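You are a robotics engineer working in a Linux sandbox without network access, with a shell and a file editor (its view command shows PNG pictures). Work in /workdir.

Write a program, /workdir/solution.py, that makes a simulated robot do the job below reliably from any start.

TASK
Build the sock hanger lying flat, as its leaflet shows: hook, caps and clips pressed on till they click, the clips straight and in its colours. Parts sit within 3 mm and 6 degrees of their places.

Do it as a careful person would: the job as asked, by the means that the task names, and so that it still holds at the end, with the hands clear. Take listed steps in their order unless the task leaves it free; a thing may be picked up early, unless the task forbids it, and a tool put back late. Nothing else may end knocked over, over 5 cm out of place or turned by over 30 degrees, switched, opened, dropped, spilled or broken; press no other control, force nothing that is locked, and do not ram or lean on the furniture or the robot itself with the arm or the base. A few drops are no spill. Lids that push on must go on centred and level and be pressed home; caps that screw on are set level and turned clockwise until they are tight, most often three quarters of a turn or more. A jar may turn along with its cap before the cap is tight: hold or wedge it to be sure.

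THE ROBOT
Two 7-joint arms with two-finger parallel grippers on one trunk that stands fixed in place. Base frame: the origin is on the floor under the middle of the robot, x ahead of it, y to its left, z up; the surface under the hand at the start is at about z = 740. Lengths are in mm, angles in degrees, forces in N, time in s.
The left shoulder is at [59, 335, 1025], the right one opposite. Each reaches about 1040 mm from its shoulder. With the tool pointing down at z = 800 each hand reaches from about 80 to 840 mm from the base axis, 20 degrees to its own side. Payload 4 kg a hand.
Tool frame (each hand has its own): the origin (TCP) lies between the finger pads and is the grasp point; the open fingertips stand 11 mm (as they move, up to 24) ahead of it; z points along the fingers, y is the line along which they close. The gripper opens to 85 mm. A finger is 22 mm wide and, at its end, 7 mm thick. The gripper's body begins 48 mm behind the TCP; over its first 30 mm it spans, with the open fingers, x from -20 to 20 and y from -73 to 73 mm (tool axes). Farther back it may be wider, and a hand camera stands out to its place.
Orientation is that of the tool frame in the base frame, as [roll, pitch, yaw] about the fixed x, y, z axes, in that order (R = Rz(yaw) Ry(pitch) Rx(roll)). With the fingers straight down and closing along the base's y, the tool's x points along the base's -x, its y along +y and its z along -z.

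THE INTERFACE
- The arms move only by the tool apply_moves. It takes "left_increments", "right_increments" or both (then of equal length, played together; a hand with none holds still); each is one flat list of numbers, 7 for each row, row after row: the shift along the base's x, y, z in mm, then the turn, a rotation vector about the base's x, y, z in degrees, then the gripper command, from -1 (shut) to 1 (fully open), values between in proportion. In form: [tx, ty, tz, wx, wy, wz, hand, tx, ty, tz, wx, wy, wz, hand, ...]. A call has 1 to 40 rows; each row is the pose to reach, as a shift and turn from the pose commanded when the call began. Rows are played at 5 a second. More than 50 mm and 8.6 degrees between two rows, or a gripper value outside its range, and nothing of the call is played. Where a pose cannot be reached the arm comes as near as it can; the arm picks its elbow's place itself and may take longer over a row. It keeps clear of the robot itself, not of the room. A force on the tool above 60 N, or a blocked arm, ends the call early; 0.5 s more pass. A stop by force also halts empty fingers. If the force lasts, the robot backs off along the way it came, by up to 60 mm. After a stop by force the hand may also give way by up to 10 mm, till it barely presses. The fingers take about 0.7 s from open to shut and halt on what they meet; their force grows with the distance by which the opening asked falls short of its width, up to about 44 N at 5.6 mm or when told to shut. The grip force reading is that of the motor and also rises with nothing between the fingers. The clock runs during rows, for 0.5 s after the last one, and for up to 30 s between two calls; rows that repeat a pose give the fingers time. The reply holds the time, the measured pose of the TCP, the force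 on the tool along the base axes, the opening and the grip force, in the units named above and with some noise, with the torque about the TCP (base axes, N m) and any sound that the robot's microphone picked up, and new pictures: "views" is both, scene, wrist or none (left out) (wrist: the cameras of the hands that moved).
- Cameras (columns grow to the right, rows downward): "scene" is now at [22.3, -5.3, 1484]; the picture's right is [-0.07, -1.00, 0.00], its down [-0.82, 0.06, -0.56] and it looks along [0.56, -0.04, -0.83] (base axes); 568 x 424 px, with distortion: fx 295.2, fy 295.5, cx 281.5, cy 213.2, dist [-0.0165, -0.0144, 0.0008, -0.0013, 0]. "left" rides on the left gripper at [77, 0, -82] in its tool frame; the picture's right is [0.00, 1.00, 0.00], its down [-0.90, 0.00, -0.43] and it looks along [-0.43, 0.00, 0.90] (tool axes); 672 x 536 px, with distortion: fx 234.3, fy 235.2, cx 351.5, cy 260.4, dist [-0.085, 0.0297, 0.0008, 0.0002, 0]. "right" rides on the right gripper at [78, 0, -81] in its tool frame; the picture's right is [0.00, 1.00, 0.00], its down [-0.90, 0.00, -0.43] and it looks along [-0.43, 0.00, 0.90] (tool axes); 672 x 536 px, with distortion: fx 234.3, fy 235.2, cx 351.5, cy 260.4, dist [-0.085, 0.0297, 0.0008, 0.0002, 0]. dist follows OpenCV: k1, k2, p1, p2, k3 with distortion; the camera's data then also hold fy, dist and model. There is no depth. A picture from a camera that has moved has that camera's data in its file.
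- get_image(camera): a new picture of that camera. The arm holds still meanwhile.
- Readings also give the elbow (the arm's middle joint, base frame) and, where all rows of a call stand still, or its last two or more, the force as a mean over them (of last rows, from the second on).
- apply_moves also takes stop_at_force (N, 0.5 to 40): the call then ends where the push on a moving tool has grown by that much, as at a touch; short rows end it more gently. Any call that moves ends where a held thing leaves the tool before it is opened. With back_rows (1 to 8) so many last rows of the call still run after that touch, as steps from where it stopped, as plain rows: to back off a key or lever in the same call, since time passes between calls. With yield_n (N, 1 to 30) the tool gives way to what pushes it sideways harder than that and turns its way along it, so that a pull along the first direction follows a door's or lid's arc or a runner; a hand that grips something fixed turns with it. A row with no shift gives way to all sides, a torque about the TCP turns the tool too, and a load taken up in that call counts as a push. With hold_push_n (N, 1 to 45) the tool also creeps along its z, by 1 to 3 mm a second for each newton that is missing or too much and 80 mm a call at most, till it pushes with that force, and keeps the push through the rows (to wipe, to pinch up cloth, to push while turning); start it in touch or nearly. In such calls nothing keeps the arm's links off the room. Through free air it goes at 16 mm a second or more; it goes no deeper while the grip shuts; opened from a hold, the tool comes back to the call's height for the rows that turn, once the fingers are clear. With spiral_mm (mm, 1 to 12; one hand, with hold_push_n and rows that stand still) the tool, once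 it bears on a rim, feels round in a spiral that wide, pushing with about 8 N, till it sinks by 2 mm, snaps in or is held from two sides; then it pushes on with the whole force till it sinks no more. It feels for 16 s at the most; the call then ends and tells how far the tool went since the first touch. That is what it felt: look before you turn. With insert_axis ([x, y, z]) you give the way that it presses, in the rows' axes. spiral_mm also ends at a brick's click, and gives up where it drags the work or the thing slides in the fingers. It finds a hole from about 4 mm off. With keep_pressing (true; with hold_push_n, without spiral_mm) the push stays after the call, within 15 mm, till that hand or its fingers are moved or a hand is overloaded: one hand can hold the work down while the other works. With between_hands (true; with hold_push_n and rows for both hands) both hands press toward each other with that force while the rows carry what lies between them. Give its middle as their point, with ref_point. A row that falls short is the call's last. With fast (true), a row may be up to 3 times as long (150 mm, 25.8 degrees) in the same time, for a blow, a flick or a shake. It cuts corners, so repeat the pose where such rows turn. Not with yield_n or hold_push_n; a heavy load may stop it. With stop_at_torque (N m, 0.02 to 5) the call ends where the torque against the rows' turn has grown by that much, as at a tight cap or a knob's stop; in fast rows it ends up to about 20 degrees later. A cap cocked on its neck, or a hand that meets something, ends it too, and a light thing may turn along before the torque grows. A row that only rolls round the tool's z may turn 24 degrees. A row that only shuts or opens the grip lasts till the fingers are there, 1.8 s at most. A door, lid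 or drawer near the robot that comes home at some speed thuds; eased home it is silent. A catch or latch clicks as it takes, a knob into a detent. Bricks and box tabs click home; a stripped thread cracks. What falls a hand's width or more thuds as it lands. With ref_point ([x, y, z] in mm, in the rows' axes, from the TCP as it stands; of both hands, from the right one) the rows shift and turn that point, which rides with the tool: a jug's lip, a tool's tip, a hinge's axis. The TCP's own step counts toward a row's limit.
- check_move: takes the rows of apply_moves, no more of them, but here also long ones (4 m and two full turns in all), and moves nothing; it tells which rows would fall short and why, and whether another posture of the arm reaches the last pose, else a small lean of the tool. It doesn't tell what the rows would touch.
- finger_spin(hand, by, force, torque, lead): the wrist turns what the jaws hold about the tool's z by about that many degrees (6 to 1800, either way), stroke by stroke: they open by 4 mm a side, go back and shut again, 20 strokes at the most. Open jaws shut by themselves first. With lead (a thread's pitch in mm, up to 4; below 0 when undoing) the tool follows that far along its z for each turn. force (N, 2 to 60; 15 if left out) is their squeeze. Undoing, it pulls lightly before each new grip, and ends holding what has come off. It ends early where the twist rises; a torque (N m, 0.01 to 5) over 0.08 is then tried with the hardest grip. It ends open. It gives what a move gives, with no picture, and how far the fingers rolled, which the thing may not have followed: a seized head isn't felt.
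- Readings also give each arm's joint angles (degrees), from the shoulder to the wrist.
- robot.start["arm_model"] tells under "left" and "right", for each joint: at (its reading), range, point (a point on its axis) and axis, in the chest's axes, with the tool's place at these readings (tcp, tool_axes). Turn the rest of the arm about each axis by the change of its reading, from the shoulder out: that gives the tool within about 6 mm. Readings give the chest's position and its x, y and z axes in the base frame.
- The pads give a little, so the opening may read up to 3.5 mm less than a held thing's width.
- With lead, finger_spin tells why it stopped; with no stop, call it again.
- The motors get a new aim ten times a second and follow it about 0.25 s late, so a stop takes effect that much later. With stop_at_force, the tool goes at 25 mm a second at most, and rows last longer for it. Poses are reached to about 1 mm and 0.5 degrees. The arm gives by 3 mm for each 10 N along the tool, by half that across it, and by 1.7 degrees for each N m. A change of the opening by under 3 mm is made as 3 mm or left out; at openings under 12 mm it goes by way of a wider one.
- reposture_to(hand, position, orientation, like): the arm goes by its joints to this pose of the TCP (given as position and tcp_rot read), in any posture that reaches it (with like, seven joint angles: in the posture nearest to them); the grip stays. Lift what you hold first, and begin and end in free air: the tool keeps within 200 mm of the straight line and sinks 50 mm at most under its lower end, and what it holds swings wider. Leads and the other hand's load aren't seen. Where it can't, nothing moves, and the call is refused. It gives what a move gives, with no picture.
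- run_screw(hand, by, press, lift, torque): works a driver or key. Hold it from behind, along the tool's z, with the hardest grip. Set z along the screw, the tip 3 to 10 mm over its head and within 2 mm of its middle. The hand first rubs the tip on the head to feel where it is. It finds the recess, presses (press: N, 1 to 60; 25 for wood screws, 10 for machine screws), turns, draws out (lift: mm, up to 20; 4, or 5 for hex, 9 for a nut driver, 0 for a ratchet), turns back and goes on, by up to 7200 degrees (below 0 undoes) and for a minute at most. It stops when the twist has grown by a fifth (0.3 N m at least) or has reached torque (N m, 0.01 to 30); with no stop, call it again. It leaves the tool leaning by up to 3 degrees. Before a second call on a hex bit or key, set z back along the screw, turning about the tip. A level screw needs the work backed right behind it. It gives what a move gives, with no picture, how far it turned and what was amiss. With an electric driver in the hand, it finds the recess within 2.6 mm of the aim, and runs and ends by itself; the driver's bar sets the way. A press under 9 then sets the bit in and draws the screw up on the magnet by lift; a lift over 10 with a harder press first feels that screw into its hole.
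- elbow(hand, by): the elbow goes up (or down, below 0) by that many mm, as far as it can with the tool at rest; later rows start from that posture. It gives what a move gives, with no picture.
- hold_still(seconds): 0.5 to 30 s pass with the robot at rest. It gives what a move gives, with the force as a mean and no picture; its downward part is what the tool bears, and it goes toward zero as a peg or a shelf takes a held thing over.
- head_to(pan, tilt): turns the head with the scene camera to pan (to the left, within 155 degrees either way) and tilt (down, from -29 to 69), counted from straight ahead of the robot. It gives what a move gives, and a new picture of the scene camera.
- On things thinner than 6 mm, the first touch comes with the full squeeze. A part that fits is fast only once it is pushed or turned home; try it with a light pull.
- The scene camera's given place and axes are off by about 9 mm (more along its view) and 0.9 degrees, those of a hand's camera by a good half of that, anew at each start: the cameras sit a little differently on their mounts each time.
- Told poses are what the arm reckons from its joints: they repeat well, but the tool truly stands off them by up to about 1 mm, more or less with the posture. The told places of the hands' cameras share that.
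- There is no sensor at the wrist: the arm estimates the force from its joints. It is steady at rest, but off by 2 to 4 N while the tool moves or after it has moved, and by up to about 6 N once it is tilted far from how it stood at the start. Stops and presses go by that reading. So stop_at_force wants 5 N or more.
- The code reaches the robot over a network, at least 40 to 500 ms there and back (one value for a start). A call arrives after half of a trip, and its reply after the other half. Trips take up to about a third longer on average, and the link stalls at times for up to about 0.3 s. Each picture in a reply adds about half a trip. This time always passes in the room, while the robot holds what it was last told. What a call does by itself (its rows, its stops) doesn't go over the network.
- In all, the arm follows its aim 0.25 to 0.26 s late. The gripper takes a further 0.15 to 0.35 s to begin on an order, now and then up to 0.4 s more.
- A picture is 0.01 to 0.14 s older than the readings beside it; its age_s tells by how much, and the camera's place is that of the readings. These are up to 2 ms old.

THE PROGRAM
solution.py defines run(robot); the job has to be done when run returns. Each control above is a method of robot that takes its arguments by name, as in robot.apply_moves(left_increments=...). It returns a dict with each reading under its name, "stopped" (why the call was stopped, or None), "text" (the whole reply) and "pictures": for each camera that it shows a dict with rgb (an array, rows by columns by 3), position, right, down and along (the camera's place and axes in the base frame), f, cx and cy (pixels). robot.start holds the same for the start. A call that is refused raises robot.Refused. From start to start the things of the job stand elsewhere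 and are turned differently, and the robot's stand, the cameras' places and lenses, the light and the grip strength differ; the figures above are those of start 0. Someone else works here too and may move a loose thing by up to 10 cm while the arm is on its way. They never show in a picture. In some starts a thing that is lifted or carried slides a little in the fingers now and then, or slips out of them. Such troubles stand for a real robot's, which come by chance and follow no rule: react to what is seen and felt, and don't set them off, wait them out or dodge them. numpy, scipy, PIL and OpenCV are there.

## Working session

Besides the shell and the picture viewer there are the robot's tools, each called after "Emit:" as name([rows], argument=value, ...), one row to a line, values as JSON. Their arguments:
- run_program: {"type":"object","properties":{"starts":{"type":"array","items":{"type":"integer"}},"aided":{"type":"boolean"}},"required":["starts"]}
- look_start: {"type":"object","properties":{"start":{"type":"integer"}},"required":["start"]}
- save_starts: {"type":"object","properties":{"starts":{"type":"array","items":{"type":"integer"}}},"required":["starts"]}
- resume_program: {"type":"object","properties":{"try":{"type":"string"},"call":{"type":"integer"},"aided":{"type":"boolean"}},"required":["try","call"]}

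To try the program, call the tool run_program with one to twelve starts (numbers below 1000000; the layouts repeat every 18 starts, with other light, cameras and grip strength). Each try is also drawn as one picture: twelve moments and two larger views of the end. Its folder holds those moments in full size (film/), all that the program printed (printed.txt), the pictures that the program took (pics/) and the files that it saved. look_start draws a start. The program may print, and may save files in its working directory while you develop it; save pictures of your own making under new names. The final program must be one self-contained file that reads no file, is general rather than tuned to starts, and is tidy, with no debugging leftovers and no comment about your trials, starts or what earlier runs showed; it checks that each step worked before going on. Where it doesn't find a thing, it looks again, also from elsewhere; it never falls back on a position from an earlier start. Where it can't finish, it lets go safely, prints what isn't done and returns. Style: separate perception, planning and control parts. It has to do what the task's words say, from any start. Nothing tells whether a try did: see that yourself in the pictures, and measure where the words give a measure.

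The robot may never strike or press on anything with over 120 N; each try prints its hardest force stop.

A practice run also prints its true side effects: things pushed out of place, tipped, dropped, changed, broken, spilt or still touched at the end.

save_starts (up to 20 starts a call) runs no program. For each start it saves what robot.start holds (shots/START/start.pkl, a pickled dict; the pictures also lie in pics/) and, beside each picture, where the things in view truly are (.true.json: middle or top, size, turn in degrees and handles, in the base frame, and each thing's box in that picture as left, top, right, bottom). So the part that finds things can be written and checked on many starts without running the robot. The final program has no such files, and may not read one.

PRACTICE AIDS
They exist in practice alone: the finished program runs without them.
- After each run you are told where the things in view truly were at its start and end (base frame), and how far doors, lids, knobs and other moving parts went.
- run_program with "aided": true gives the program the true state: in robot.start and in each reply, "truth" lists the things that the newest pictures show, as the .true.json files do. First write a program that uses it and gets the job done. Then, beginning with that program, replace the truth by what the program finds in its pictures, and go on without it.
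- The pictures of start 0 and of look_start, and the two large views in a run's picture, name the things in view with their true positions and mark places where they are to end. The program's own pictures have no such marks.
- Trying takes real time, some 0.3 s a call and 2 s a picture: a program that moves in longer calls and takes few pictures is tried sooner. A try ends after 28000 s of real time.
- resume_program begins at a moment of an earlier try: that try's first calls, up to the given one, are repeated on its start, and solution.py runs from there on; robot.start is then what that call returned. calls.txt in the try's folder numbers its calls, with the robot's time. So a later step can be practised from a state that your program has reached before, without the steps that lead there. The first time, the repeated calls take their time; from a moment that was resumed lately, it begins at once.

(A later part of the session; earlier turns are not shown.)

```bash
cd /workdir && wc -l src/*.py && cat build.sh && cat src/00_head.py src/10_parts.py src/20_view.py
```

```text
    94 src/00_head.py
   202 src/10_parts.py
   257 src/20_view.py
   149 src/24_layout.py
   320 src/26_find.py
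   224 src/30_scene.py
   244 src/40_kinematics.py
   536 src/44_plan.py
   169 src/60_arm.py
   179 src/62_scout.py
   294 src/64_handler.py
   152 src/70_job.py
  2820 total
#!/bin/bash
# build.sh [final] [extra python lines]
cd /workdir
cat src/*.py > solution.py
if [ "$1" != final ]; then
  cat wrap/dev_wrap.py >> solution.py
  [ -n "$1" ] && printf '%s\n' "$1" >> solution.py
fi
python3 -c "import ast;ast.parse(open('solution.py').read())" && wc -l solution.py
"""Builds the sock hanger that the leaflet shows, with the two hand cameras as the only eyes.

Lengths are in mm, angles in degrees, forces in N. A pose is a 4 x 4 matrix.
"""
import itertools
from contextlib import suppress
from dataclasses import dataclass, field, replace
from functools import cached_property, lru_cache

import cv2
import numpy as np
from scipy.spatial import ConvexHull, cKDTree
from scipy.spatial.transform import Rotation


# ======================================================================================
# Geometry
# ======================================================================================

SIDES = ('left', 'right')
UP = np.array([0.0, 0.0, 1.0])


def shift(x=0.0, y=0.0, z=0.0):
    pose = np.eye(4)
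    pose[:3, 3] = x, y, z
    return pose


def turn(x=0.0, y=0.0, z=0.0):
    """The pose that turns by a rotation vector."""
    pose = np.eye(4)
    pose[:3, :3] = cv2.Rodrigues(np.radians([x, y, z]).astype(float))[0]
    return pose


def rotation_vector(pose):
    return Rotation.from_matrix(pose[:3, :3]).as_rotvec(degrees=True)


def inverse(pose):
    return np.linalg.inv(pose)


def apply(pose, points):
    return np.asarray(points, float) @ pose[:3, :3].T + pose[:3, 3]


def place_of(pose):
    return pose[:3, 3].copy()


def at_height(pose, z):
    return shift(z=z - pose[2, 3]) @ pose


def turned_about(pose, point, vector):
    return shift(*point) @ turn(*vector) @ shift(*-np.asarray(point)) @ pose


def halfway(first, second):
    middle = (place_of(first) + place_of(second)) / 2
    return turned_about(shift(*middle - place_of(first)) @ first, middle, rotation_vector(second @ inverse(first)) / 2)


def heading(pose):
    """The turn of a pose about the vertical, whatever its tilt."""
    return np.degrees(np.arctan2(pose[1, 0] - pose[0, 1], pose[0, 0] + pose[1, 1]))


def slope(pose):
    """How far a pose's z leans from the vertical."""
    return np.degrees(np.arccos(np.clip(pose[2, 2], -1.0, 1.0)))


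def wrap(angle):
    return (angle + 180.0) % 360.0 - 180.0


def distance(a, b):
    """The level distance between two poses."""
    return float(np.hypot(*(a[:2, 3] - b[:2, 3])))


DOWN = turn(x=180)


def tool_axes(yaw=0.0, pitch=0.0, roll=0.0):
    """Fingers down, the camera toward yaw; pitch leans the fingertips toward the camera's side."""
    return turn(z=yaw) @ turn(y=-pitch) @ turn(x=roll) @ DOWN


class Trouble(Exception):
    """A step did not go as planned."""


# ======================================================================================
# The kit. A part's x points toward the hook's end of the finished hanger, its z up from
# its underside. A shape is a list of convex solids, each given by its corners.
# ======================================================================================

def prism(outline, bottom, top):
    return [np.array([[x, y, z] for z in {bottom, top} for x, y in outline], float)]


def box(x0, x1, y0, y1, bottom, top):
    return prism(list(itertools.product((x0, x1), (y0, y1))), bottom, top)


def arc(x, y, radius, angles):
    return [(x + radius * np.cos(a), y + radius * np.sin(a)) for a in np.radians(angles)]


def disc(x, y, radius, bottom, top):
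    return prism(arc(x, y, radius, np.arange(0, 360, 15)), bottom, top)


def ring(x, y, inner, outer, bottom, top, first=0.0, last=360.0):
    angles = np.linspace(first, last, 19)
    return [prism(arc(x, y, inner, pair) + arc(x, y, outer, pair), bottom, top)[0]
            for pair in zip(angles, angles[1:])]


def beam(start, end, width, bottom, top):
    """A straight strip in short lengths, so that it can bend with the lens."""
    start, end = np.array(start, float), np.array(end, float)
    length = np.linalg.norm(end - start)
    across = np.array([start[1] - end[1], end[0] - start[0]]) * width / 2 / length
    stations = np.linspace(start, end, int(length // 25) + 2)
    return [prism([a - across, a + across, b - across, b + across], bottom, top)[0]
            for a, b in zip(stations, stations[1:])]


def mirrored(shape):
    return shape + [solid * [1, -1, 1] for solid in shape]


RAIL_WIDTH, RAIL_HEIGHT = 18.0, 10.0
CLIP_PINS = np.linspace(115, -115, 6)  # along a rail, from left to right
END_PINS = (150.0, -150.0)
SHORT_PIN_TOP, END_PIN_TOP = 18.0, 23.0
APEX = 48.0
RAIL_SPACING = 96.0
FRAME_ON_BOARD = 30.0  # ahead of the board's middle: there the whole hanger lies on the board
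CAP_SEAT = 15.0
CLIP_COLOURS = ('red', 'yellow', 'blue')


def rail(bottom):
    return beam((0, -160), (0, 160), RAIL_WIDTH, bottom, RAIL_HEIGHT)


def triangle(bottom):
    struts = mirrored(beam((2.4, 148), (48.15, 8), 11.65, bottom, RAIL_HEIGHT))
    return rail(bottom) + struts + disc(APEX, 0, 12, bottom, RAIL_HEIGHT)


RAIL_PINS = ([disc(0, y, 3, RAIL_HEIGHT, SHORT_PIN_TOP)[0] for y in CLIP_PINS]
             + [disc(0, y, 3, RAIL_HEIGHT, END_PIN_TOP)[0] for y in END_PINS])
BARE_PIN = disc(0, 0, 3, -0.5, END_PIN_TOP - CAP_SEAT)  # what a link leaves free, in the axes of the cap's seat
FACES = {'frame': triangle(RAIL_HEIGHT), 'bar': rail(RAIL_HEIGHT) + disc(9, 0, 9, RAIL_HEIGHT, RAIL_HEIGHT)}
FACE_SEEMS_LOWER = 0.85  # than it is, since its lit edges are rounded
SHAPES = {
    'frame': triangle(0) + RAIL_PINS + disc(APEX, 0, 3, RAIL_HEIGHT, SHORT_PIN_TOP),
    'bar': rail(0) + disc(9, 0, 9, 0, RAIL_HEIGHT) + RAIL_PINS,
    'hook': (ring(0, 0, 3.4, 7.5, 10, 14) + box(5, 15, -4, 4, 10, 14) + box(14.5, 33, -6, 6, 0, 14)
             + ring(52, 0, 17.7, 25.8, 0, 14, -180, 100)),
    'link': (ring(48, 0, 3.4, 9, 0, 4.5) + ring(-48, 0, 3.4, 9, 0, 4.5) + beam((-43, 0), (43, 0), 12, 0, 4.5)
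             + box(-24, 24, -6, 6, 4.5, 13)),
    'clip': (ring(0, 0, 3.4, 7.5, 10, 14) + box(-44, -5, -2.2, 2.2, 10, 14)
             + prism([(-75, -5.3), (-75, 5.3), (-60.5, -7.9), (-60.5, 7.9), (-44, -7.2), (-44, 7.2)], 0, 14)
             + mirrored(prism([(-44, 2.2), (-44, 7.2), (-13, 5.4), (-13, 9.3)], 0, 14))),
    'cap': [np.vstack(disc(0, 0, 8, 0, 9.8) + disc(0, 0, 6.2, 11.5, 11.5) + disc(0, 0, 3, 12, 12))],
}
HULLS = {kind: (corners := np.vstack(shape))[ConvexHull(corners).vertices] for kind, shape in SHAPES.items()}
MIDDLES = {'frame': (10, 0, 5), 'bar': (0, 0, 5), 'hook': (44, 0, 7), 'link': (0, 0, 5),
           'clip': (-42, 0, 7), 'cap': (0, 0, 6)}
RESTS = {  # the turns after which a part lies still; the first is the right way up
    'frame': [turn()],
    'bar': [turn(), turn(y=90), turn(y=-90), turn(y=41) @ turn(x=180)],
    'hook': [turn(), turn(x=180), turn(x=90) @ turn(z=20.5), turn(x=-90) @ turn(z=-20.5)],
    'link': [turn(), turn(x=111), turn(x=180)],
    'clip': [turn(), turn(x=90), turn(x=-90), turn(x=180)],
    'cap': [turn(), turn(y=90), turn(y=180)],
}


def cloud(shape, step=1.5):
    """Points along the edges and across the faces of a shape."""
    points = []
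    for solid in shape:
        for a, b in itertools.combinations(solid, 2):
            points.append(np.linspace(a, b, int(np.linalg.norm(b - a) / step) + 2))
    points = np.vstack(points)
    return points[np.unique(np.round(points / step), axis=0, return_index=True)[1]]


CLOUDS = {kind: cloud(shape) for kind, shape in SHAPES.items()}


def lying(kind, rest, x, y, yaw, level):
    """The pose of a part that lies on a level surface with its middle over x, y."""
    pose = turn(z=yaw) @ RESTS[kind][rest] @ shift(*-np.array(MIDDLES[kind], float))
    return shift(x, y, level - apply(pose, HULLS[kind])[:, 2].min()) @ pose


@dataclass(eq=False)
class Part:
    kind: str
    colour: str
    pose: np.ndarray
    rest: int = 0  # which of RESTS it lies in
    score: float = 0.0  # how well it matched the picture
    handled: int = 0  # how often it was taken up
    failures: int = 0  # how often something went wrong with it
    misses: int = 0  # how often the fingers failed to take it as it lies now
    tried: tuple = ()  # the tool's poses in which they failed
    nudges: int = 0  # how often it was slid along to make room for them
    slot: 'Slot' = None  # the one on whose pin it sits
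    presses: int = 0  # how often the fingertips came to press it home there
    doubted: bool = False  # it may not lie as it seems to, so it is laid down afresh before it is mounted

    @property
    def middle(self):
        return apply(self.pose, MIDDLES[self.kind])

    @property
    def lean(self):
        """Its pose without the turn of its rest."""
        return self.pose @ inverse(RESTS[self.kind][self.rest])

    @property
    def yaw(self):
        return heading(self.lean)

    @property
    def hemmed_in(self):
        """Whether the fingers have shown that they don't get at it as it lies."""
        return self.misses >= 2

    @property
    def name(self):
        return f'{self.colour} {self.kind}'


@dataclass(eq=False)
class Slot:
    """A part's place in the finished hanger."""
    kind: str
    colour: str
    base: str  # what it sits on
    seat: np.ndarray  # its pose in the axes of that
    name: str
    filled: bool = False
    askew: float = 0.0  # by how much its hook or clip was seen to have swung about the pin
    turns: int = 0  # how often its part was turned straight


def building_steps(frame_colours, bar_colours):
    """The leaflet's steps in their order, each as the slots that it fills."""
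    ends = list(zip(SIDES, END_PINS))
    return [
        [Slot('frame', 'white', 'board', shift(FRAME_ON_BOARD), 'the frame')],
        [Slot('hook', 'teal', 'frame', shift(APEX), 'the hook')],
        [Slot('bar', 'teal', 'frame', shift(-RAIL_SPACING), 'the bar')],
        [Slot('link', 'grey', 'frame', shift(-RAIL_SPACING / 2, y, RAIL_HEIGHT), f'the {side} link')
         for side, y in ends],
        [Slot('cap', 'black', base, shift(0, y, CAP_SEAT), f"the {base}'s {side} cap")
         for base in ('frame', 'bar') for side, y in ends],
        *([Slot('clip', colour, base, shift(0, y), f"the {base}'s clip {number}")
           for number, (colour, y) in enumerate(zip(colours, CLIP_PINS), 1)]
          for base, colours in (('frame', frame_colours), ('bar', bar_colours)))]


BOARD_DEPTH, BOARD_WIDTH, BOARD_THICKNESS = 340.0, 880.0, 9.0
BOARD = [box(x, x + 34, y, y + 40, 0, 0)[0] for x in np.arange(-170, 170, 34) for y in np.arange(-440, 440, 40)]
TABLE_HEIGHT, TABLE_WIDTH = 740.0, 1240.0
LEAFLET_WIDTH, LEAFLET_HEIGHT, LEAFLET_LEAN = 420.0, 297.0, 30.0
FULL_OPENING = 85.0


def finger_reach(width):
    """How far the fingertips stand ahead of the grasp point."""
    return 24 - 57 + np.sqrt(57 ** 2 - (width / 2 - 6) ** 2)


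def hand_shape(width):
    """The gripper as its own camera sees it."""
    half, tip = width / 2, finger_reach(width)
    finger = (box(-11, 11, half, half + 7.5, tip - 38, tip)
              + [np.array([[x, y, z] for x in (-12, 12)
                           for y, z in ((half + 2, tip - 18), (half + 9, tip - 18), (half + 2, tip - 45),
                                        (half + 30, tip - 45), (half + 30, tip - 56))])]
              + [np.array([[x, y, z] for x in (-20, 20)
                           for y, z in ((half, tip - 41), (half + 32, tip - 48), (6, -85), (75, -85))])])
    return mirrored(finger) + box(-20, 20, -40, 40, -85, -47)


# ======================================================================================
# Perception: pictures, colours and outlines
# ======================================================================================

WOOD_TINT = np.array([0.20, 0.0, -0.35])  # log of the board's red and blue over its green
CONTRASTS = {  # the mix of red, green and blue in which a colour stands out from its surroundings
    'red': (1.0, -1.2, 0.0), 'yellow': (0.0, 0.75, -1.0), 'blue': (-0.8, 0.0, 1.0), 'teal': (-1.0, 1.0, 0.0),
    'white': (0.0, 0.0, 0.7), 'black': (-0.4, -0.5, 0.0), 'lit teal': (-1.0, 1.0, 0.0)}
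FACE_COLOURS = {'frame': 'white', 'bar': 'lit teal'}
HUES = CLIP_COLOURS + ('teal', 'wood')  # these show in the shade too


def ramp(value, middle, width):
    return np.clip((value - middle) / width + 0.5, 0, 1)


def sample(image, pixels):
    pixels = np.asarray(pixels, np.float32)
    return cv2.remap(image, pixels[..., 0], pixels[..., 1], cv2.INTER_LINEAR, borderMode=cv2.BORDER_REPLICATE)


def grown(mask, by):
    kernel = cv2.getStructuringElement(cv2.MORPH_ELLIPSE, (2 * abs(by) + 1,) * 2)
    return (cv2.dilate if by > 0 else cv2.erode)(mask.astype(np.uint8), kernel) > 0


@dataclass
class Camera:
    """What is learnt about a hand's camera: how it really sits, and its colour cast."""
    mount: np.ndarray = field(default_factory=lambda: np.eye(4))
    cast: np.ndarray = field(default_factory=lambda: np.zeros(3))
    calibrated: bool = False


class View:
    """A hand camera's picture, with the lens and the hand that took it."""

    def __init__(self, picture, camera, tool, width):
        self.rgb, self.camera, self.tool, self.width = np.asarray(picture['rgb']), camera, tool, width
        axes = np.array([picture['right'], picture['down'], picture['along']], float).T
        self.told = shift(*picture['position'])
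        self.told[:3, :3] = Rotation.from_matrix(axes).as_matrix()
        self.lens = np.array([[picture['f'], 0, picture['cx']],
                              [0, picture.get('fy', picture['f']), picture['cy']], [0, 0, 1]], float)
        self.distortion = np.array(picture.get('dist', np.zeros(5)), float)
        self.known = {}

    @property
    def pose(self):
        return self.told @ self.camera.mount

    def project(self, local):
        """The pixels of points given in the camera's own axes."""
        x, y = np.moveaxis(local[..., :2] / np.maximum(local[..., 2:], 1.0), -1, 0)
        k1, k2, p1, p2, k3 = self.distortion
        square = np.minimum(x * x + y * y, 4.0)
        radial = 1 + square * (k1 + square * (k2 + square * k3))
        bent = np.stack([x * radial + 2 * p1 * x * y + p2 * (square + 2 * x * x),
                         y * radial + 2 * p2 * x * y + p1 * (square + 2 * y * y)], -1)
        return np.clip(bent * np.diag(self.lens)[:2] + self.lens[:2, 2], -3000, 3000)

    def pixels(self, points):
        return self.project(apply(inverse(self.pose), points))

    def rays(self, pixels):
        plane = cv2.undistortPointsIter(np.array(pixels, float).reshape(-1, 1, 2), self.lens, self.distortion,
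                                        None, None, (3, 12, 1e-6)).reshape(-1, 2)
        return np.c_[plane, np.ones(len(plane))]

    def on_level(self, pixels, z):
        """The points at height z that are seen at these pixels."""
        rays = self.rays(pixels) @ self.pose[:3, :3].T
        return self.pose[:3, 3] + rays * (z - self.pose[2, 3]) / np.minimum(rays[:, 2:], -0.05)

    def draw(self, shape, local, zoom=1):
        """A shape's mask at a pose in the camera's axes, and its top left pixel; zoomed masks are cropped."""
        points, ends = apply(local, np.vstack(shape)), np.cumsum([len(solid) for solid in shape])
        corners, size = self.project(points), np.array(self.rgb.shape[1::-1])
        low = np.clip(np.floor(corners.min(0)) - 2, -4, size) if zoom > 1 else np.zeros(2)
        high = np.clip(np.ceil(corners.max(0)) + 3, low + 1, size + 4) if zoom > 1 else size
        mask = np.zeros((zoom * (high - low)).astype(int)[::-1], np.uint8)
        corners = np.round((corners - low) * zoom * 16).astype(np.int32)
        for first, last, depth in zip([0, *ends], ends, np.minimum.reduceat(points[:, 2], [0, *ends[:-1]])):
            if depth > 5:
                cv2.fillConvexPoly(mask, cv2.convexHull(corners[first:last]), 1, cv2.LINE_8, 4)
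        return mask, low

    def mask(self, shape, pose):
        return self.draw(shape, inverse(self.pose) @ pose)[0] > 0

    def silhouette(self, parts, margin=4):
        solids = [apply(part.pose, solid) for part in parts for solid in SHAPES[part.kind]]
        return grown(self.mask(solids, np.eye(4)), margin) if solids else np.zeros(self.rgb.shape[:2], bool)

    def share(self, part):
        """How much of a part is in free view."""
        return float(sample(self.clear, self.pixels(apply(part.pose, CLOUDS[part.kind][None, ::7]))).mean())

    def outline(self, shape, local):
        """Points on a shape's outline: their pixels, outward normals and places on the shape."""
        zoom, span = 4, 6
        mask, corner = self.draw(shape, local, zoom)
        loops = [loop[:, 0] / zoom + corner for loop in cv2.findContours(mask, cv2.RETR_LIST, cv2.CHAIN_APPROX_NONE)[0]
                 if len(loop) > 5 * span]
        if not loops:
            return np.zeros((0, 2)), np.zeros((0, 2)), np.zeros((0, 3))
        pixels = np.vstack([(sum(np.roll(loop, i, 0) for i in range(-2, 3)) / 5)[::span] for loop in loops])
        along = np.vstack([(np.roll(loop, -span, 0) - np.roll(loop, span, 0))[::span] for loop in loops])
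        normals = along[:, ::-1] * [-1, 1] / (np.linalg.norm(along, axis=1)[:, None] + 1e-9)
        corners = apply(local, np.vstack(shape))
        depths = corners[cKDTree(self.project(corners)).query(pixels)[1], 2:]
        return pixels, normals, apply(inverse(local), self.rays(pixels) * depths)

    def remembered(self, name, compute):
        key = name, self.camera.calibrated, self.camera.cast.tobytes()
            self.known[key] = compute()

    @property
    def clear(self):
        """The pixels that the hand doesn't hide."""
        def compute():
            clear = ~grown(self.mask(hand_shape(self.width), self.tool), 1 if self.camera.calibrated else 24)
            clear[[0, 1, -2, -1]] = clear[:, [0, 1, -2, -1]] = False
            return clear.astype(np.uint8)
        return self.remembered('clear', compute)

    @property
    def logs(self):
        """The log of red, green and blue, without the camera's cast."""
        return self.remembered('logs', lambda: np.log(cv2.GaussianBlur(self.rgb.astype(np.float32), (0, 0), 0.7) + 8)
                               - self.camera.cast.astype(np.float32))

    def matte(self, colour):
        """How surely each pixel has a colour, from 0 to 1."""
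        def compute():
            light = self.logs[..., 1]
            red, blue = self.logs[..., 0] - light, self.logs[..., 2] - light
            if colour == 'white':
                small = cv2.resize(light * 40, None, fx=0.25, fy=0.25, interpolation=cv2.INTER_AREA).astype(np.uint8)
                light = light - cv2.resize(cv2.medianBlur(small, 21), light.shape[::-1]) / np.float32(40)
            return {
                'red': lambda: ramp(red + 0.5 * blue, 0.22, 0.2),
                'yellow': lambda: np.minimum(ramp(-blue - 1.7 * red, 0.15, 0.14), ramp(red - 0.5 * blue, 0.25, 0.08)),
                'blue': lambda: ramp(blue, 0.05, 0.12),
                'teal': lambda: np.minimum(ramp(-red - 0.5 * blue, 0.2, 0.16), ramp(0.02, blue, 0.06)),
                'wood': lambda: np.minimum(ramp(-blue, 0.235, 0.08), ramp(0.32, red, 0.04)),
                'neutral': lambda: np.minimum(ramp(0.21, np.abs(blue), 0.08), ramp(0.2, np.abs(red), 0.08)),
                'white': lambda: np.minimum(self.matte('neutral'), ramp(light, 0.1, 0.1)),
                'grey': lambda: np.maximum(0, 1 - self.matte('wood') - self.matte('coloured')),
                'coloured': lambda: sum(self.matte(colour) for colour in CLIP_COLOURS + ('teal',)),
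            }[colour]().astype(np.float32)
        return self.remembered(colour, compute)

    def contrast(self, colour):
        def compute():
            light = cv2.GaussianBlur(self.rgb[..., 1].astype(np.float32), (0, 0), 15) + 20
            return np.exp(self.logs) @ np.float32(CONTRASTS[colour]) / light
        return self.remembered(colour + ' contrast', compute)

    def edges(self, colour, pixels, normals, reach):
        """How far out along each normal the edge of a thing of this colour lies, and how plain it is."""
        steps = np.arange(-2 * reach - 4, 2 * reach + 5) / 2
        lines = pixels[:, None] + normals[:, None] * steps[:, None]
        if colour == 'grey':
            profile, grey = sample(self.logs, lines), sample(self.matte('grey'), lines)
            drop = np.where(grey.min(1, keepdims=True) < 0.3, grey[:, :-4] - grey[:, 4:],
                            np.linalg.norm(profile[:, :-4] - profile[:, 4:], axis=2) * 2)
        else:
            profile = sample(self.matte(colour) if reach > 2 and colour in HUES else self.contrast(colour), lines)
            drop = (profile[:, :-4] - profile[:, 4:] + profile[:, 1:-3] - profile[:, 3:-1]) * 1.5
        steps, rows = steps[2:-2], np.arange(len(pixels))
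        best = np.argmax((drop * np.exp(-0.5 * (steps / reach) ** 2))[:, 1:-1], axis=1) + 1
        for _ in range(2):
            best = np.clip(best + np.argmax([drop[rows, best + i] for i in (-1, 0, 1)], 0) - 1, 1, len(steps) - 2)
        before, peak, after = (drop[rows, best + i] for i in (-1, 0, 1))
        offsets = steps[best] + np.clip((before - after) / np.minimum(before - 2 * peak + after, -1e-6), -1, 1) / 4
        return offsets, ramp(peak, 0.16, 0.2)

    def shows(self, pixels, normals, hidden=None):
        """Which outline points have a free view to both sides."""
        clear = self.clear if hidden is None else self.clear * ~hidden
        return sample(clear, pixels[:, None] + normals[:, None] * np.array([-1.5, 2.5])[:, None]).min(1) > 0


def align(targets, local_pose, spread, reaches):
    """Finds the parameters at which a thing's outline lies on the edges in the pictures.

    Each target is a view, a shape, its colour and the pixels that hide it. local_pose(parameters, view) is the
    thing's pose in that camera's axes, spread tells how far from zero each parameter may be, and reaches how many
    pixels each pass searches. Also returns the share of the outline that was found.
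    """
    count = len(spread)
    spread = np.append(spread, 0.15)  # the last parameter is by how many pixels blur swells the shape
    parameters, found = np.zeros(count + 1), 0.0
    for reach in reaches:
        slopes, offsets, weights = [], [], []
        for view, shape, colour, hidden in targets:
            local = local_pose(parameters[:count], view)
            pixels, normals, points = view.outline(shape, local)
            shown = view.shows(pixels, normals, hidden) if len(pixels) else np.zeros(0, bool)
            if shown.sum() < 8:
                continue
            pixels, normals, points = pixels[shown], normals[shown], points[shown]
            offset, weight = view.edges(colour, pixels + parameters[count] * normals, normals, reach)
            base = view.project(apply(local, points))
            moved = [view.project(apply(local_pose(parameters[:count] + step, view), points)) - base
                     for step in np.eye(count) * 0.05]
            slopes.append(np.c_[(np.array(moved) * normals).sum(2).T / 0.05, np.ones(len(points))])
            offsets.append(offset)
            weights.append(weight)
        if not slopes:
            return parameters[:count], 0.0
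        slopes, offsets, weights = np.vstack(slopes), np.hstack(offsets), np.hstack(weights)
        step = np.zeros(count + 1)
        for scale in np.array([1.0, 0.5, 0.3, 0.25, 0.25]) * reach:
            trust = weights / (1 + ((offsets - slopes @ step) / scale) ** 2)
            step = np.linalg.solve(slopes.T @ (slopes * trust[:, None]) + np.diag(spread ** -2.0),
                                   slopes.T @ (trust * offsets) - parameters / spread ** 2)
        parameters = parameters + step
        found = float(np.mean(weights * np.exp(-0.5 * (offsets - slopes @ step) ** 2)))
    return parameters[:count], found


def fit(targets, pose, pivot, spread, reaches):
    """Shifts and turns a pose onto the pictures. The six spreads are along and about the pivot's axes."""
    free = np.flatnonzero(spread)

    def posed(parameters):
        motion = np.zeros(6)
        motion[free] = parameters
        return pivot @ shift(*motion[:3]) @ turn(*motion[3:]) @ inverse(pivot) @ pose

    parameters, found = align(targets, lambda parameters, view: inverse(view.pose) @ posed(parameters),
                              np.array(spread)[free], reaches)
    return posed(parameters), found


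def calibrate(views, frame):
    """Finds how a camera really sits on its hand from its views of the frame, and with that the frame's pose."""
    camera, first = views[0].camera, views[0].camera.mount

    def posed(parameters):
        return (first @ shift(*parameters[:3]) @ turn(*parameters[3:6]),
                frame @ shift(*parameters[6:9]) @ turn(z=parameters[9]))

    def local_pose(parameters, view):
        mount, pose = posed(parameters)
        return inverse(view.told @ mount) @ pose

    parameters, found = align([(view, FACES['frame'], 'white', None) for view in views], local_pose,
                              [8, 8, 8, 1, 1, 1, 20, 20, 8, 5], [20, 14, 10, 6, 4, 2, 2])
    camera.mount, frame = posed(parameters)
    return frame, found
```

```bash
cd /workdir && cat src/26_find.py
```

```text
# ======================================================================================
# Perception: the parts
# ======================================================================================

ROOM_ROUND_WORK = 14.0  # that the fingers need
PATCH_HEIGHT = 6.0  # above the board, at which a patch of colour is first taken to lie


class Relief:
    """The height of the table, the board and some parts, on a 1 mm grid."""
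    CORNER, SIZE = np.array([100, -900]), (1000, 1800)

    def __init__(self, board, rim, parts=()):
        self.board, self.rim = board, rim
        self.heights = np.full(self.SIZE, board[2, 3] - BOARD_THICKNESS, np.float32)
        solids = [apply(board, box(-BOARD_DEPTH / 2, BOARD_DEPTH / 2, -BOARD_WIDTH / 2, BOARD_WIDTH / 2, 0, 0)[0])]
        solids += [apply(part.pose, solid) for part in parts for solid in SHAPES[part.kind]]
        for solid in sorted(solids, key=lambda solid: solid[:, 2].max()):
            corners = np.round((solid[:, :2] - self.CORNER)[:, ::-1] * 16).astype(np.int32)
            cv2.fillConvexPoly(self.heights, cv2.convexHull(corners), float(solid[:, 2].max()), cv2.LINE_8, 4)

    def look_up(self, grid, points):
        index = np.clip(np.round(points[..., :2] - self.CORNER).astype(int), 0, np.array(self.SIZE) - 1)
        return grid[index[..., 0], index[..., 1]]

    def at(self, points):
        return self.look_up(self.heights, points)

    @cached_property
    def footing(self):
        return cv2.erode(self.heights, np.ones((3, 3)))

    @cached_property
    def spaces(self):
        level = self.board[2, 3]
        bare = (np.abs(self.heights - level) < 0.01) | (np.abs(self.heights - level + BOARD_THICKNESS) < 0.01)
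        return cv2.distanceTransform(np.uint8(bare), cv2.DIST_L2, 3)

    def space(self, points):
        """The level distance to the nearest part."""
        return self.look_up(self.spaces, points)

    def crowds(self, part):
        return self.space(apply(part.pose, CLOUDS[part.kind][::5])).min() < ROOM_ROUND_WORK

    def beyond_board(self, points):
        """How far points lie outside the board's edge: below zero if they are over the board."""
        x, y, _ = np.moveaxis(np.abs(apply(inverse(self.board), points)), -1, 0)
        return np.maximum(x - BOARD_DEPTH / 2, y - BOARD_WIDTH / 2)

    def bears(self, part):
        """Whether a part lies wholly over the board."""
        return self.beyond_board(apply(part.pose, HULLS[part.kind])).max() < 0

    def on_table(self, points):
        x, y, _ = np.moveaxis(apply(inverse(self.board), points), -1, 0)
        return (-self.rim < x + BOARD_DEPTH / 2) & (x < BOARD_DEPTH / 2 + 200) & (abs(y) < TABLE_WIDTH / 2 - 25)

    def settle(self, kind, rest, x, y, yaw):
        """The pose in which a part comes to lie lowest with its middle over x, y."""
        pose = lying(kind, rest, x, y, yaw, 0.0)
        middle, points = apply(pose, MIDDLES[kind]), apply(pose, CLOUDS[kind])
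        under = self.look_up(self.footing, middle + 0.9 * (points - middle))  # what barely overlaps an edge slips off
        if np.ptp(under) == 0:
            return shift(z=under[0]) @ pose
        slopes = np.linspace(-0.45, 0.45, 31)
        slopes = np.array(list(itertools.product(slopes, slopes)), np.float32)
        bearing = points[:, 2] < points[:, 2].min() + 11
        arms = np.float32(apply(turn(z=-yaw), points - middle)[bearing, :2])
        lifts = (np.float32(under - points[:, 2])[bearing] - slopes @ arms.T).max(1)
        best = np.argmin(lifts + np.linalg.norm(slopes, axis=1))
        tilt = apply(turn(z=yaw), np.degrees(np.arctan([slopes[best, 1], -slopes[best, 0], 0])))
        return shift(z=lifts[best]) @ turned_about(pose, middle, tilt)


def telling(view, relief, colour, hidden):
    """The pixels at which a colour would show. Grey does so only against the board."""
    clear = (view.clear > 0) & ~hidden
    if colour == 'grey':
        clear &= view.remembered('board', lambda: grown(view.mask(BOARD, relief.board), -3))
    return clear


def refit(view, relief, part, reaches, hidden):
    """The part as it lies according to this view, scored by its outline and its colour."""
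    colour, pose, found = part.colour, part.pose, 0.0
    for reach in reaches:
        pivot = shift(*apply(pose, MIDDLES[part.kind]))
        spin = 0 if part.kind == 'cap' and part.rest != 1 else 15
        pose, found = fit([(view, SHAPES[part.kind], colour, hidden)], pose, pivot, [8, 8, 0, 0, 0, spin], [reach])
        if reach > 2:
            part = replace(part, pose=pose)
            pose = relief.settle(part.kind, part.rest, *part.middle[:2], part.yaw)
    inside = view.mask(SHAPES[part.kind], pose)
    if (inside & (view.clear > 0) & ~hidden).sum() < 0.3 * inside.sum() + 10:
        return replace(part, pose=pose, score=0.0)
    if colour == 'black':
        return replace(part, pose=pose, score=found)
    clear = telling(view, relief, colour, hidden)
    filled, spilt = (view.matte(colour)[area & clear] for area in (inside, grown(inside, 6) & ~inside))
    return replace(part, pose=pose, score=(found + (filled.sum() + 16) / (len(filled) + 20)) / 2
                   - spilt.sum() / (len(spilt) + 20))


def best_fit(view, relief, guesses, hidden):
    """The one of several guesses at a part that matches the view best."""
    guesses = sorted((refit(view, relief, guess, [8, 5], hidden) for guess in guesses), key=lambda part: -part.score)
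    guesses = [refit(view, relief, guess, [3, 2, 2], hidden) for guess in guesses[:4]]
    return max(guesses, key=lambda part: part.score + (0.04 if part.rest == 0 else 0))


def patches(mask, least):
    """The pixels of each patch in a mask."""
    count, labels, stats, _ = cv2.connectedComponentsWithStats(mask.astype(np.uint8))
    return [np.argwhere(labels == i)[:, ::-1] for i in range(1, count) if stats[i, cv2.CC_STAT_AREA] >= least]


def seems_upside_down(view, upright, flipped, hidden):
    """Whether a part that was fitted both ways up really lies upside down."""
    def light(part, x, y, z=0.0):
        return sample(view.logs.max(2), view.pixels(apply(part.pose, np.stack(np.broadcast_arrays(x, y, z), -1))))

    if flipped.kind == 'cap':  # its hole is darker than its rim
        points = np.outer([2.2, 3.0, 5.0, 6.0], np.exp(1j * np.radians(np.arange(0, 360, 15))))
        circles = light(flipped, points.real, points.imag)
        return np.median(circles[2:].mean(0) - circles[:2].min(0)) > 0.45
    if flipped.kind == 'clip':  # its stem lies in the shade of its wings
        along = np.linspace(-38, -29, 7)
        stem, *wings = light(flipped, along, np.outer([0, 1, -1], np.interp(along, (-44, -13), (4.7, 7.35)))).mean(1)
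        return min(wings) - stem > 0.25
    if flipped.kind == 'bar':  # where its pins should stand, it looks as it does between them
        x, y, _ = TopView((0, 0, 0), (3.6, 4), 1.2).points.reshape(-1, 3).T
        at, *beside = (light(upright, x, y + CLIP_PINS[:, None] + aside, RAIL_HEIGHT + 1) for aside in (0, 14, -14))
        return np.median((at - np.mean(beside, 0)).std(1)) < 0.035
    target = view, SHAPES['link'], 'grey', hidden  # a link's eyes are then raised, so they seem farther apart
    pose = fit([target], flipped.pose, shift(*flipped.middle), [3, 3, 10, 0, 0, 3], [5, 5, 3, 2])[0]
    return pose[2, 3] > flipped.pose[2, 3] - 1


def which_way_up(view, relief, part, hidden):
    """Settles whether a part that isn't on its side is upright or upside down, which its outline hardly tells."""
    last = len(RESTS[part.kind]) - 1
    if part.kind == 'hook' or 0 < part.rest < last:
        return part

    def fitted(rest):
        guess = replace(part, pose=relief.settle(part.kind, rest, *part.middle[:2], part.yaw), rest=rest)
        return part if rest == part.rest else refit(view, relief, guess, [5, 3, 2], hidden)

    upright, flipped = fitted(0), fitted(last)
    return flipped if seems_upside_down(view, upright, flipped, hidden) else upright


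def straight_places(kind, evidence, grid):
    """For each rest, the x, y and yaw at which a straight part fills a patch best, either way round."""
    yaws = np.arange(0, 360, 3 if kind == 'bar' else 8)
    axis = grid.search(evidence, SHAPES[kind], lying(kind, 0, 0, 0, 0, 0), yaws, 8)[0][2]
    for rest in range(len(RESTS[kind])):
        flat = lying(kind, rest, 0, 0, 0, 0)
        for yaw in (axis,) if kind == 'link' and rest != 1 else (axis, axis + 180):
            yield rest, grid.search(evidence, SHAPES[kind], flat, yaw + yaws[:5] - yaws[2], 8)[0]


def hook_places(view, evidence, grid):
    """For each rest, the x, y and yaw at which the hook fills a patch best. On its edge it seems to lean away."""
    sight, slant = grid.points.mean((0, 1)) - place_of(view.pose), np.eye(4)
    slant[:2, 2] = -sight[:2] / sight[2]
    for rest in range(len(RESTS['hook'])):
        poses = {yaw: slant @ lying('hook', rest, 0, 0, yaw, -PATCH_HEIGHT) for yaw in range(0, 360, 8)}
        found = {yaw: grid.search(evidence, SHAPES['hook'], pose, [0], 8) for yaw, pose in poses.items()}
        best = max(found, key=lambda yaw: found[yaw][1])
        yield rest, (*found[best][0][:2], best)


def match_patch(view, relief, kind, colour, evidence, grid, hidden):
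    """The part that best explains a patch of colour."""
    places = hook_places(view, evidence, grid) if kind == 'hook' else straight_places(kind, evidence, grid)
    guesses = [Part(kind, colour, relief.settle(kind, rest, *place), rest) for rest, place in places]
    return which_way_up(view, relief, best_fit(view, relief, guesses, hidden), hidden)


def find_by_colour(view, relief, colour, wanted, hidden):
    """The clips, the hook and the bar, or the links on the board, at the places that are wanted."""
    level, parts = relief.board[2, 3] + PATCH_HEIGHT, []
    clear = telling(view, relief, colour, hidden)
    mask = (view.matte(colour) > 0.5) & clear
    queue = patches(grown(grown(mask, 1), -1), 60)
    while queue:
        pixels = queue.pop()
        points = view.on_level(pixels[::3], level)
        centre, sides, _ = cv2.minAreaRect(np.float32(points[:, :2]))
        centre, length = np.r_[centre, level], max(sides)
        if not 45 < length < 420 or not relief.on_table(centre) or not wanted(points).any():
            continue
        kind = {'teal': 'bar' if length > 150 else 'hook', 'grey': 'link'}.get(colour, 'clip')
        image = -np.float32(clear)
        image[pixels[:, 1], pixels[:, 0]] = 1
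        grid = TopView(centre, [length / 2 + 25] * 2, 4 if kind == 'bar' else 2)
        part = match_patch(view, relief, kind, colour, np.multiply(*grid.lay(view, image)), grid, hidden)
        if part.score > (0.55 if kind == 'link' else 0.35):
            parts.append(part)
            queue += patches((image > 0) & ~grown(view.mask(SHAPES[kind], part.pose), 3), max(60, len(pixels) // 4))
    return parts


def edge_field(image):
    """The doubled direction of the edges as complex numbers, whose length nears 1 for plain edges."""
    slopes = [cv2.Sobel(image, cv2.CV_32F, *order, scale=0.125) for order in ((0, 1), (1, 0))]
    doubled = ((slopes[0] + 1j * slopes[1]) ** 2).sum(2)
    return doubled / (np.abs(doubled) + 0.025 ** 2)


def roundness(edges, step, radii):
    """How well the edges around each point follow circles of these radii."""
    half = int(max(radii) / step) + 2
    offsets = step * (np.arange(-half, half + 1)[:, None] + 1j * np.arange(-half, half + 1))
    kernel = sum(np.exp(-0.5 * ((np.abs(offsets) - radius) / step) ** 2) / radius for radius in radii)
    kernel = kernel * np.exp(2j * np.angle(offsets)) * (offsets != 0) / kernel.sum()
    return sum(cv2.filter2D(np.float32(part(edges)), -1, np.float32(part(kernel))) for part in (np.real, np.imag))


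def plain_edges(view, relief, hidden):
    """A grid under the camera, and on it the edges that no coloured part accounts for."""
    camera = place_of(view.pose)
    height = camera[2] - relief.board[2, 3]
    grid = TopView(camera - (height - 2) * UP, [1.1 * height + 60] * 2, max(1.0, height / 240))
    logs, seen = grid.lay(view, view.logs)
    seen &= grid.lay(view, np.uint8(grown(view.matte('coloured') > 0.5, 4) | hidden))[0] == 0
    seen &= grown(relief.on_table(grid.points - 11 * UP), -4)
    seen &= np.abs(relief.beyond_board(grid.points)) > 2 + grid.step
    return grid, edge_field(logs) * seen


def find_links(view, relief, wanted, hidden):
    """The grey links. They hardly differ from the table, so there they are found by the run of their edges."""
    links = [link for link in find_by_colour(view, relief, 'grey', wanted, hidden) if relief.bears(link)]
    hidden = hidden | view.silhouette(links)
    grid, edges = plain_edges(view, relief, hidden)
    layers = np.dstack([edges.real, edges.imag, roundness(edges, grid.step, (3.4, 9)),
                        grid.lay(view, view.matte('wood'))[0]]).astype(np.float32)

    def ahead(image, along, across=0.0):
        return np.roll(image, (round(along / grid.step), round(across / grid.step)), (0, 1))

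    best, best_yaw = np.zeros(edges.shape, np.float32), np.zeros(edges.shape)
    for yaw in range(0, 180, 3):
        real, imaginary, eyes, wood = cv2.split(rotated(layers, -yaw))
        lines = -np.cos(np.radians(2 * yaw)) * real - np.sin(np.radians(2 * yaw)) * imaginary
        lines = cv2.dilate(cv2.blur(np.float32(lines), (1, int(90 / grid.step))), np.ones((1, 3)))
        lines -= 0.8 * np.maximum(np.maximum(ahead(lines, 100), ahead(lines, -100)), 0)
        eyes = cv2.dilate(eyes, np.ones((3, 3)))
        scores = (np.minimum(ahead(lines, 0, 6), ahead(lines, 0, -6)) + np.minimum(ahead(eyes, 48), ahead(eyes, -48))
                  - cv2.blur(wood, (3, int(90 / grid.step))))
        scores = rotated(scores, yaw)
        best_yaw[scores > best] = yaw
        best = np.maximum(best, scores)
    best *= wanted(grid.points) & relief.on_table(grid.points)
    while best.max() > 0.65 and len(links) < 2:
        index = np.unravel_index(np.argmax(best), best.shape)
        guess = Part('link', 'grey', relief.settle('link', 0, *grid.points[index][:2], best_yaw[index]))
        link = best_fit(view, relief, [guess], hidden)
        links += [] if relief.bears(link) else [link]
        best[np.linalg.norm(grid.points - grid.points[index], axis=2) < 45] = 0
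    return links


def find_caps(view, relief, wanted, hidden):
    """The black caps, as dark spots of their size."""
    grid, edges = plain_edges(view, relief, hidden)
    light = grid.lay(view, view.logs[..., 0])[0]
    size = int(25 / grid.step) | 1
    closed = cv2.morphologyEx(cv2.GaussianBlur(light, (0, 0), 1), cv2.MORPH_CLOSE, np.ones((size, size)))
    dark = cv2.GaussianBlur(closed - light, (0, 0), 4 / grid.step)
    scores = np.minimum(dark, 0.6) + cv2.GaussianBlur(roundness(edges, grid.step, (7.5, 9, 10.5)), (0, 0), 1)
    scores *= wanted(grid.points) & relief.on_table(grid.points)
    caps = []
    for _ in range(6):
        if scores.max() < 0.8:
            break
        index = np.unravel_index(np.argmax(scores), scores.shape)
        x, y, _ = view.on_level(view.pixels(grid.points[index]), relief.at(grid.points[index]) + 6)[0]
        guesses = [Part('cap', 'black', lying('cap', rest, x, y, yaw, relief.at(np.array([x, y]))), rest)
                   for rest, yaw in [(0, 0), (2, 0)] + [(1, yaw) for yaw in range(0, 360, 30)]]
        cap = which_way_up(view, relief, best_fit(view, relief, guesses, hidden), hidden)
        if cap.score > 0.65 and view.matte('coloured')[view.mask(SHAPES['cap'], cap.pose)].mean() < 0.15:
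            caps.append(cap)
        scores[np.linalg.norm(grid.points - grid.points[index], axis=2) < 16] = 0
    return caps


def is_capped(view, seat):
    """Whether something dark covers the white or teal pin at a cap's seat."""
    pin = view.pixels(apply(seat, [[[x, y, 7] for x in (-3, 0, 3) for y in (-3, 0, 3)]]))
    around = view.pixels(apply(seat, disc(0, 0, 30, -CAP_SEAT, -CAP_SEAT)))
    light = sample(view.logs[..., 1], pin) - np.median(sample(view.logs[..., 1], around))
    return light.max() < 0.15 and np.median(light) < -0.18 and sample(view.matte('teal'), pin).max() < 0.5


def is_still_there(view, part):
    """Whether a view from close by shows a part about where it was last seen."""
    target = view, FACES['frame'] if part.kind == 'frame' else SHAPES[part.kind], part.colour, None
    pose, found = fit([target], part.pose, shift(*part.middle), [2, 2, 0, 0, 0, 2], [8, 5, 3])
    return found > 0.3 and np.linalg.norm(replace(part, pose=pose).middle - part.middle) < 6


def find_held(view, part):
    """A part as it really lies between the fingers, given how it should."""
    pivot = view.tool @ shift(z=finger_reach(view.width) - 4)
    target, best = (view, SHAPES[part.kind], part.colour, None), None
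    spread = [3, 0.5, 1, 0, 0, 0] if part.kind == 'cap' else [3, 0.5, 1, 0.5, 3, 2]
    for slid in (0, -6, 6):
        start = pivot @ shift(slid) @ inverse(pivot) @ part.pose
        pose, found = fit([target], start, pivot, spread, [8, 5, 3, 2, 2])
        if best is None or found > best.score + 0.1:
            best = replace(part, pose=pose, score=found)
        if best.score > 0.7:
            break
    return best
```

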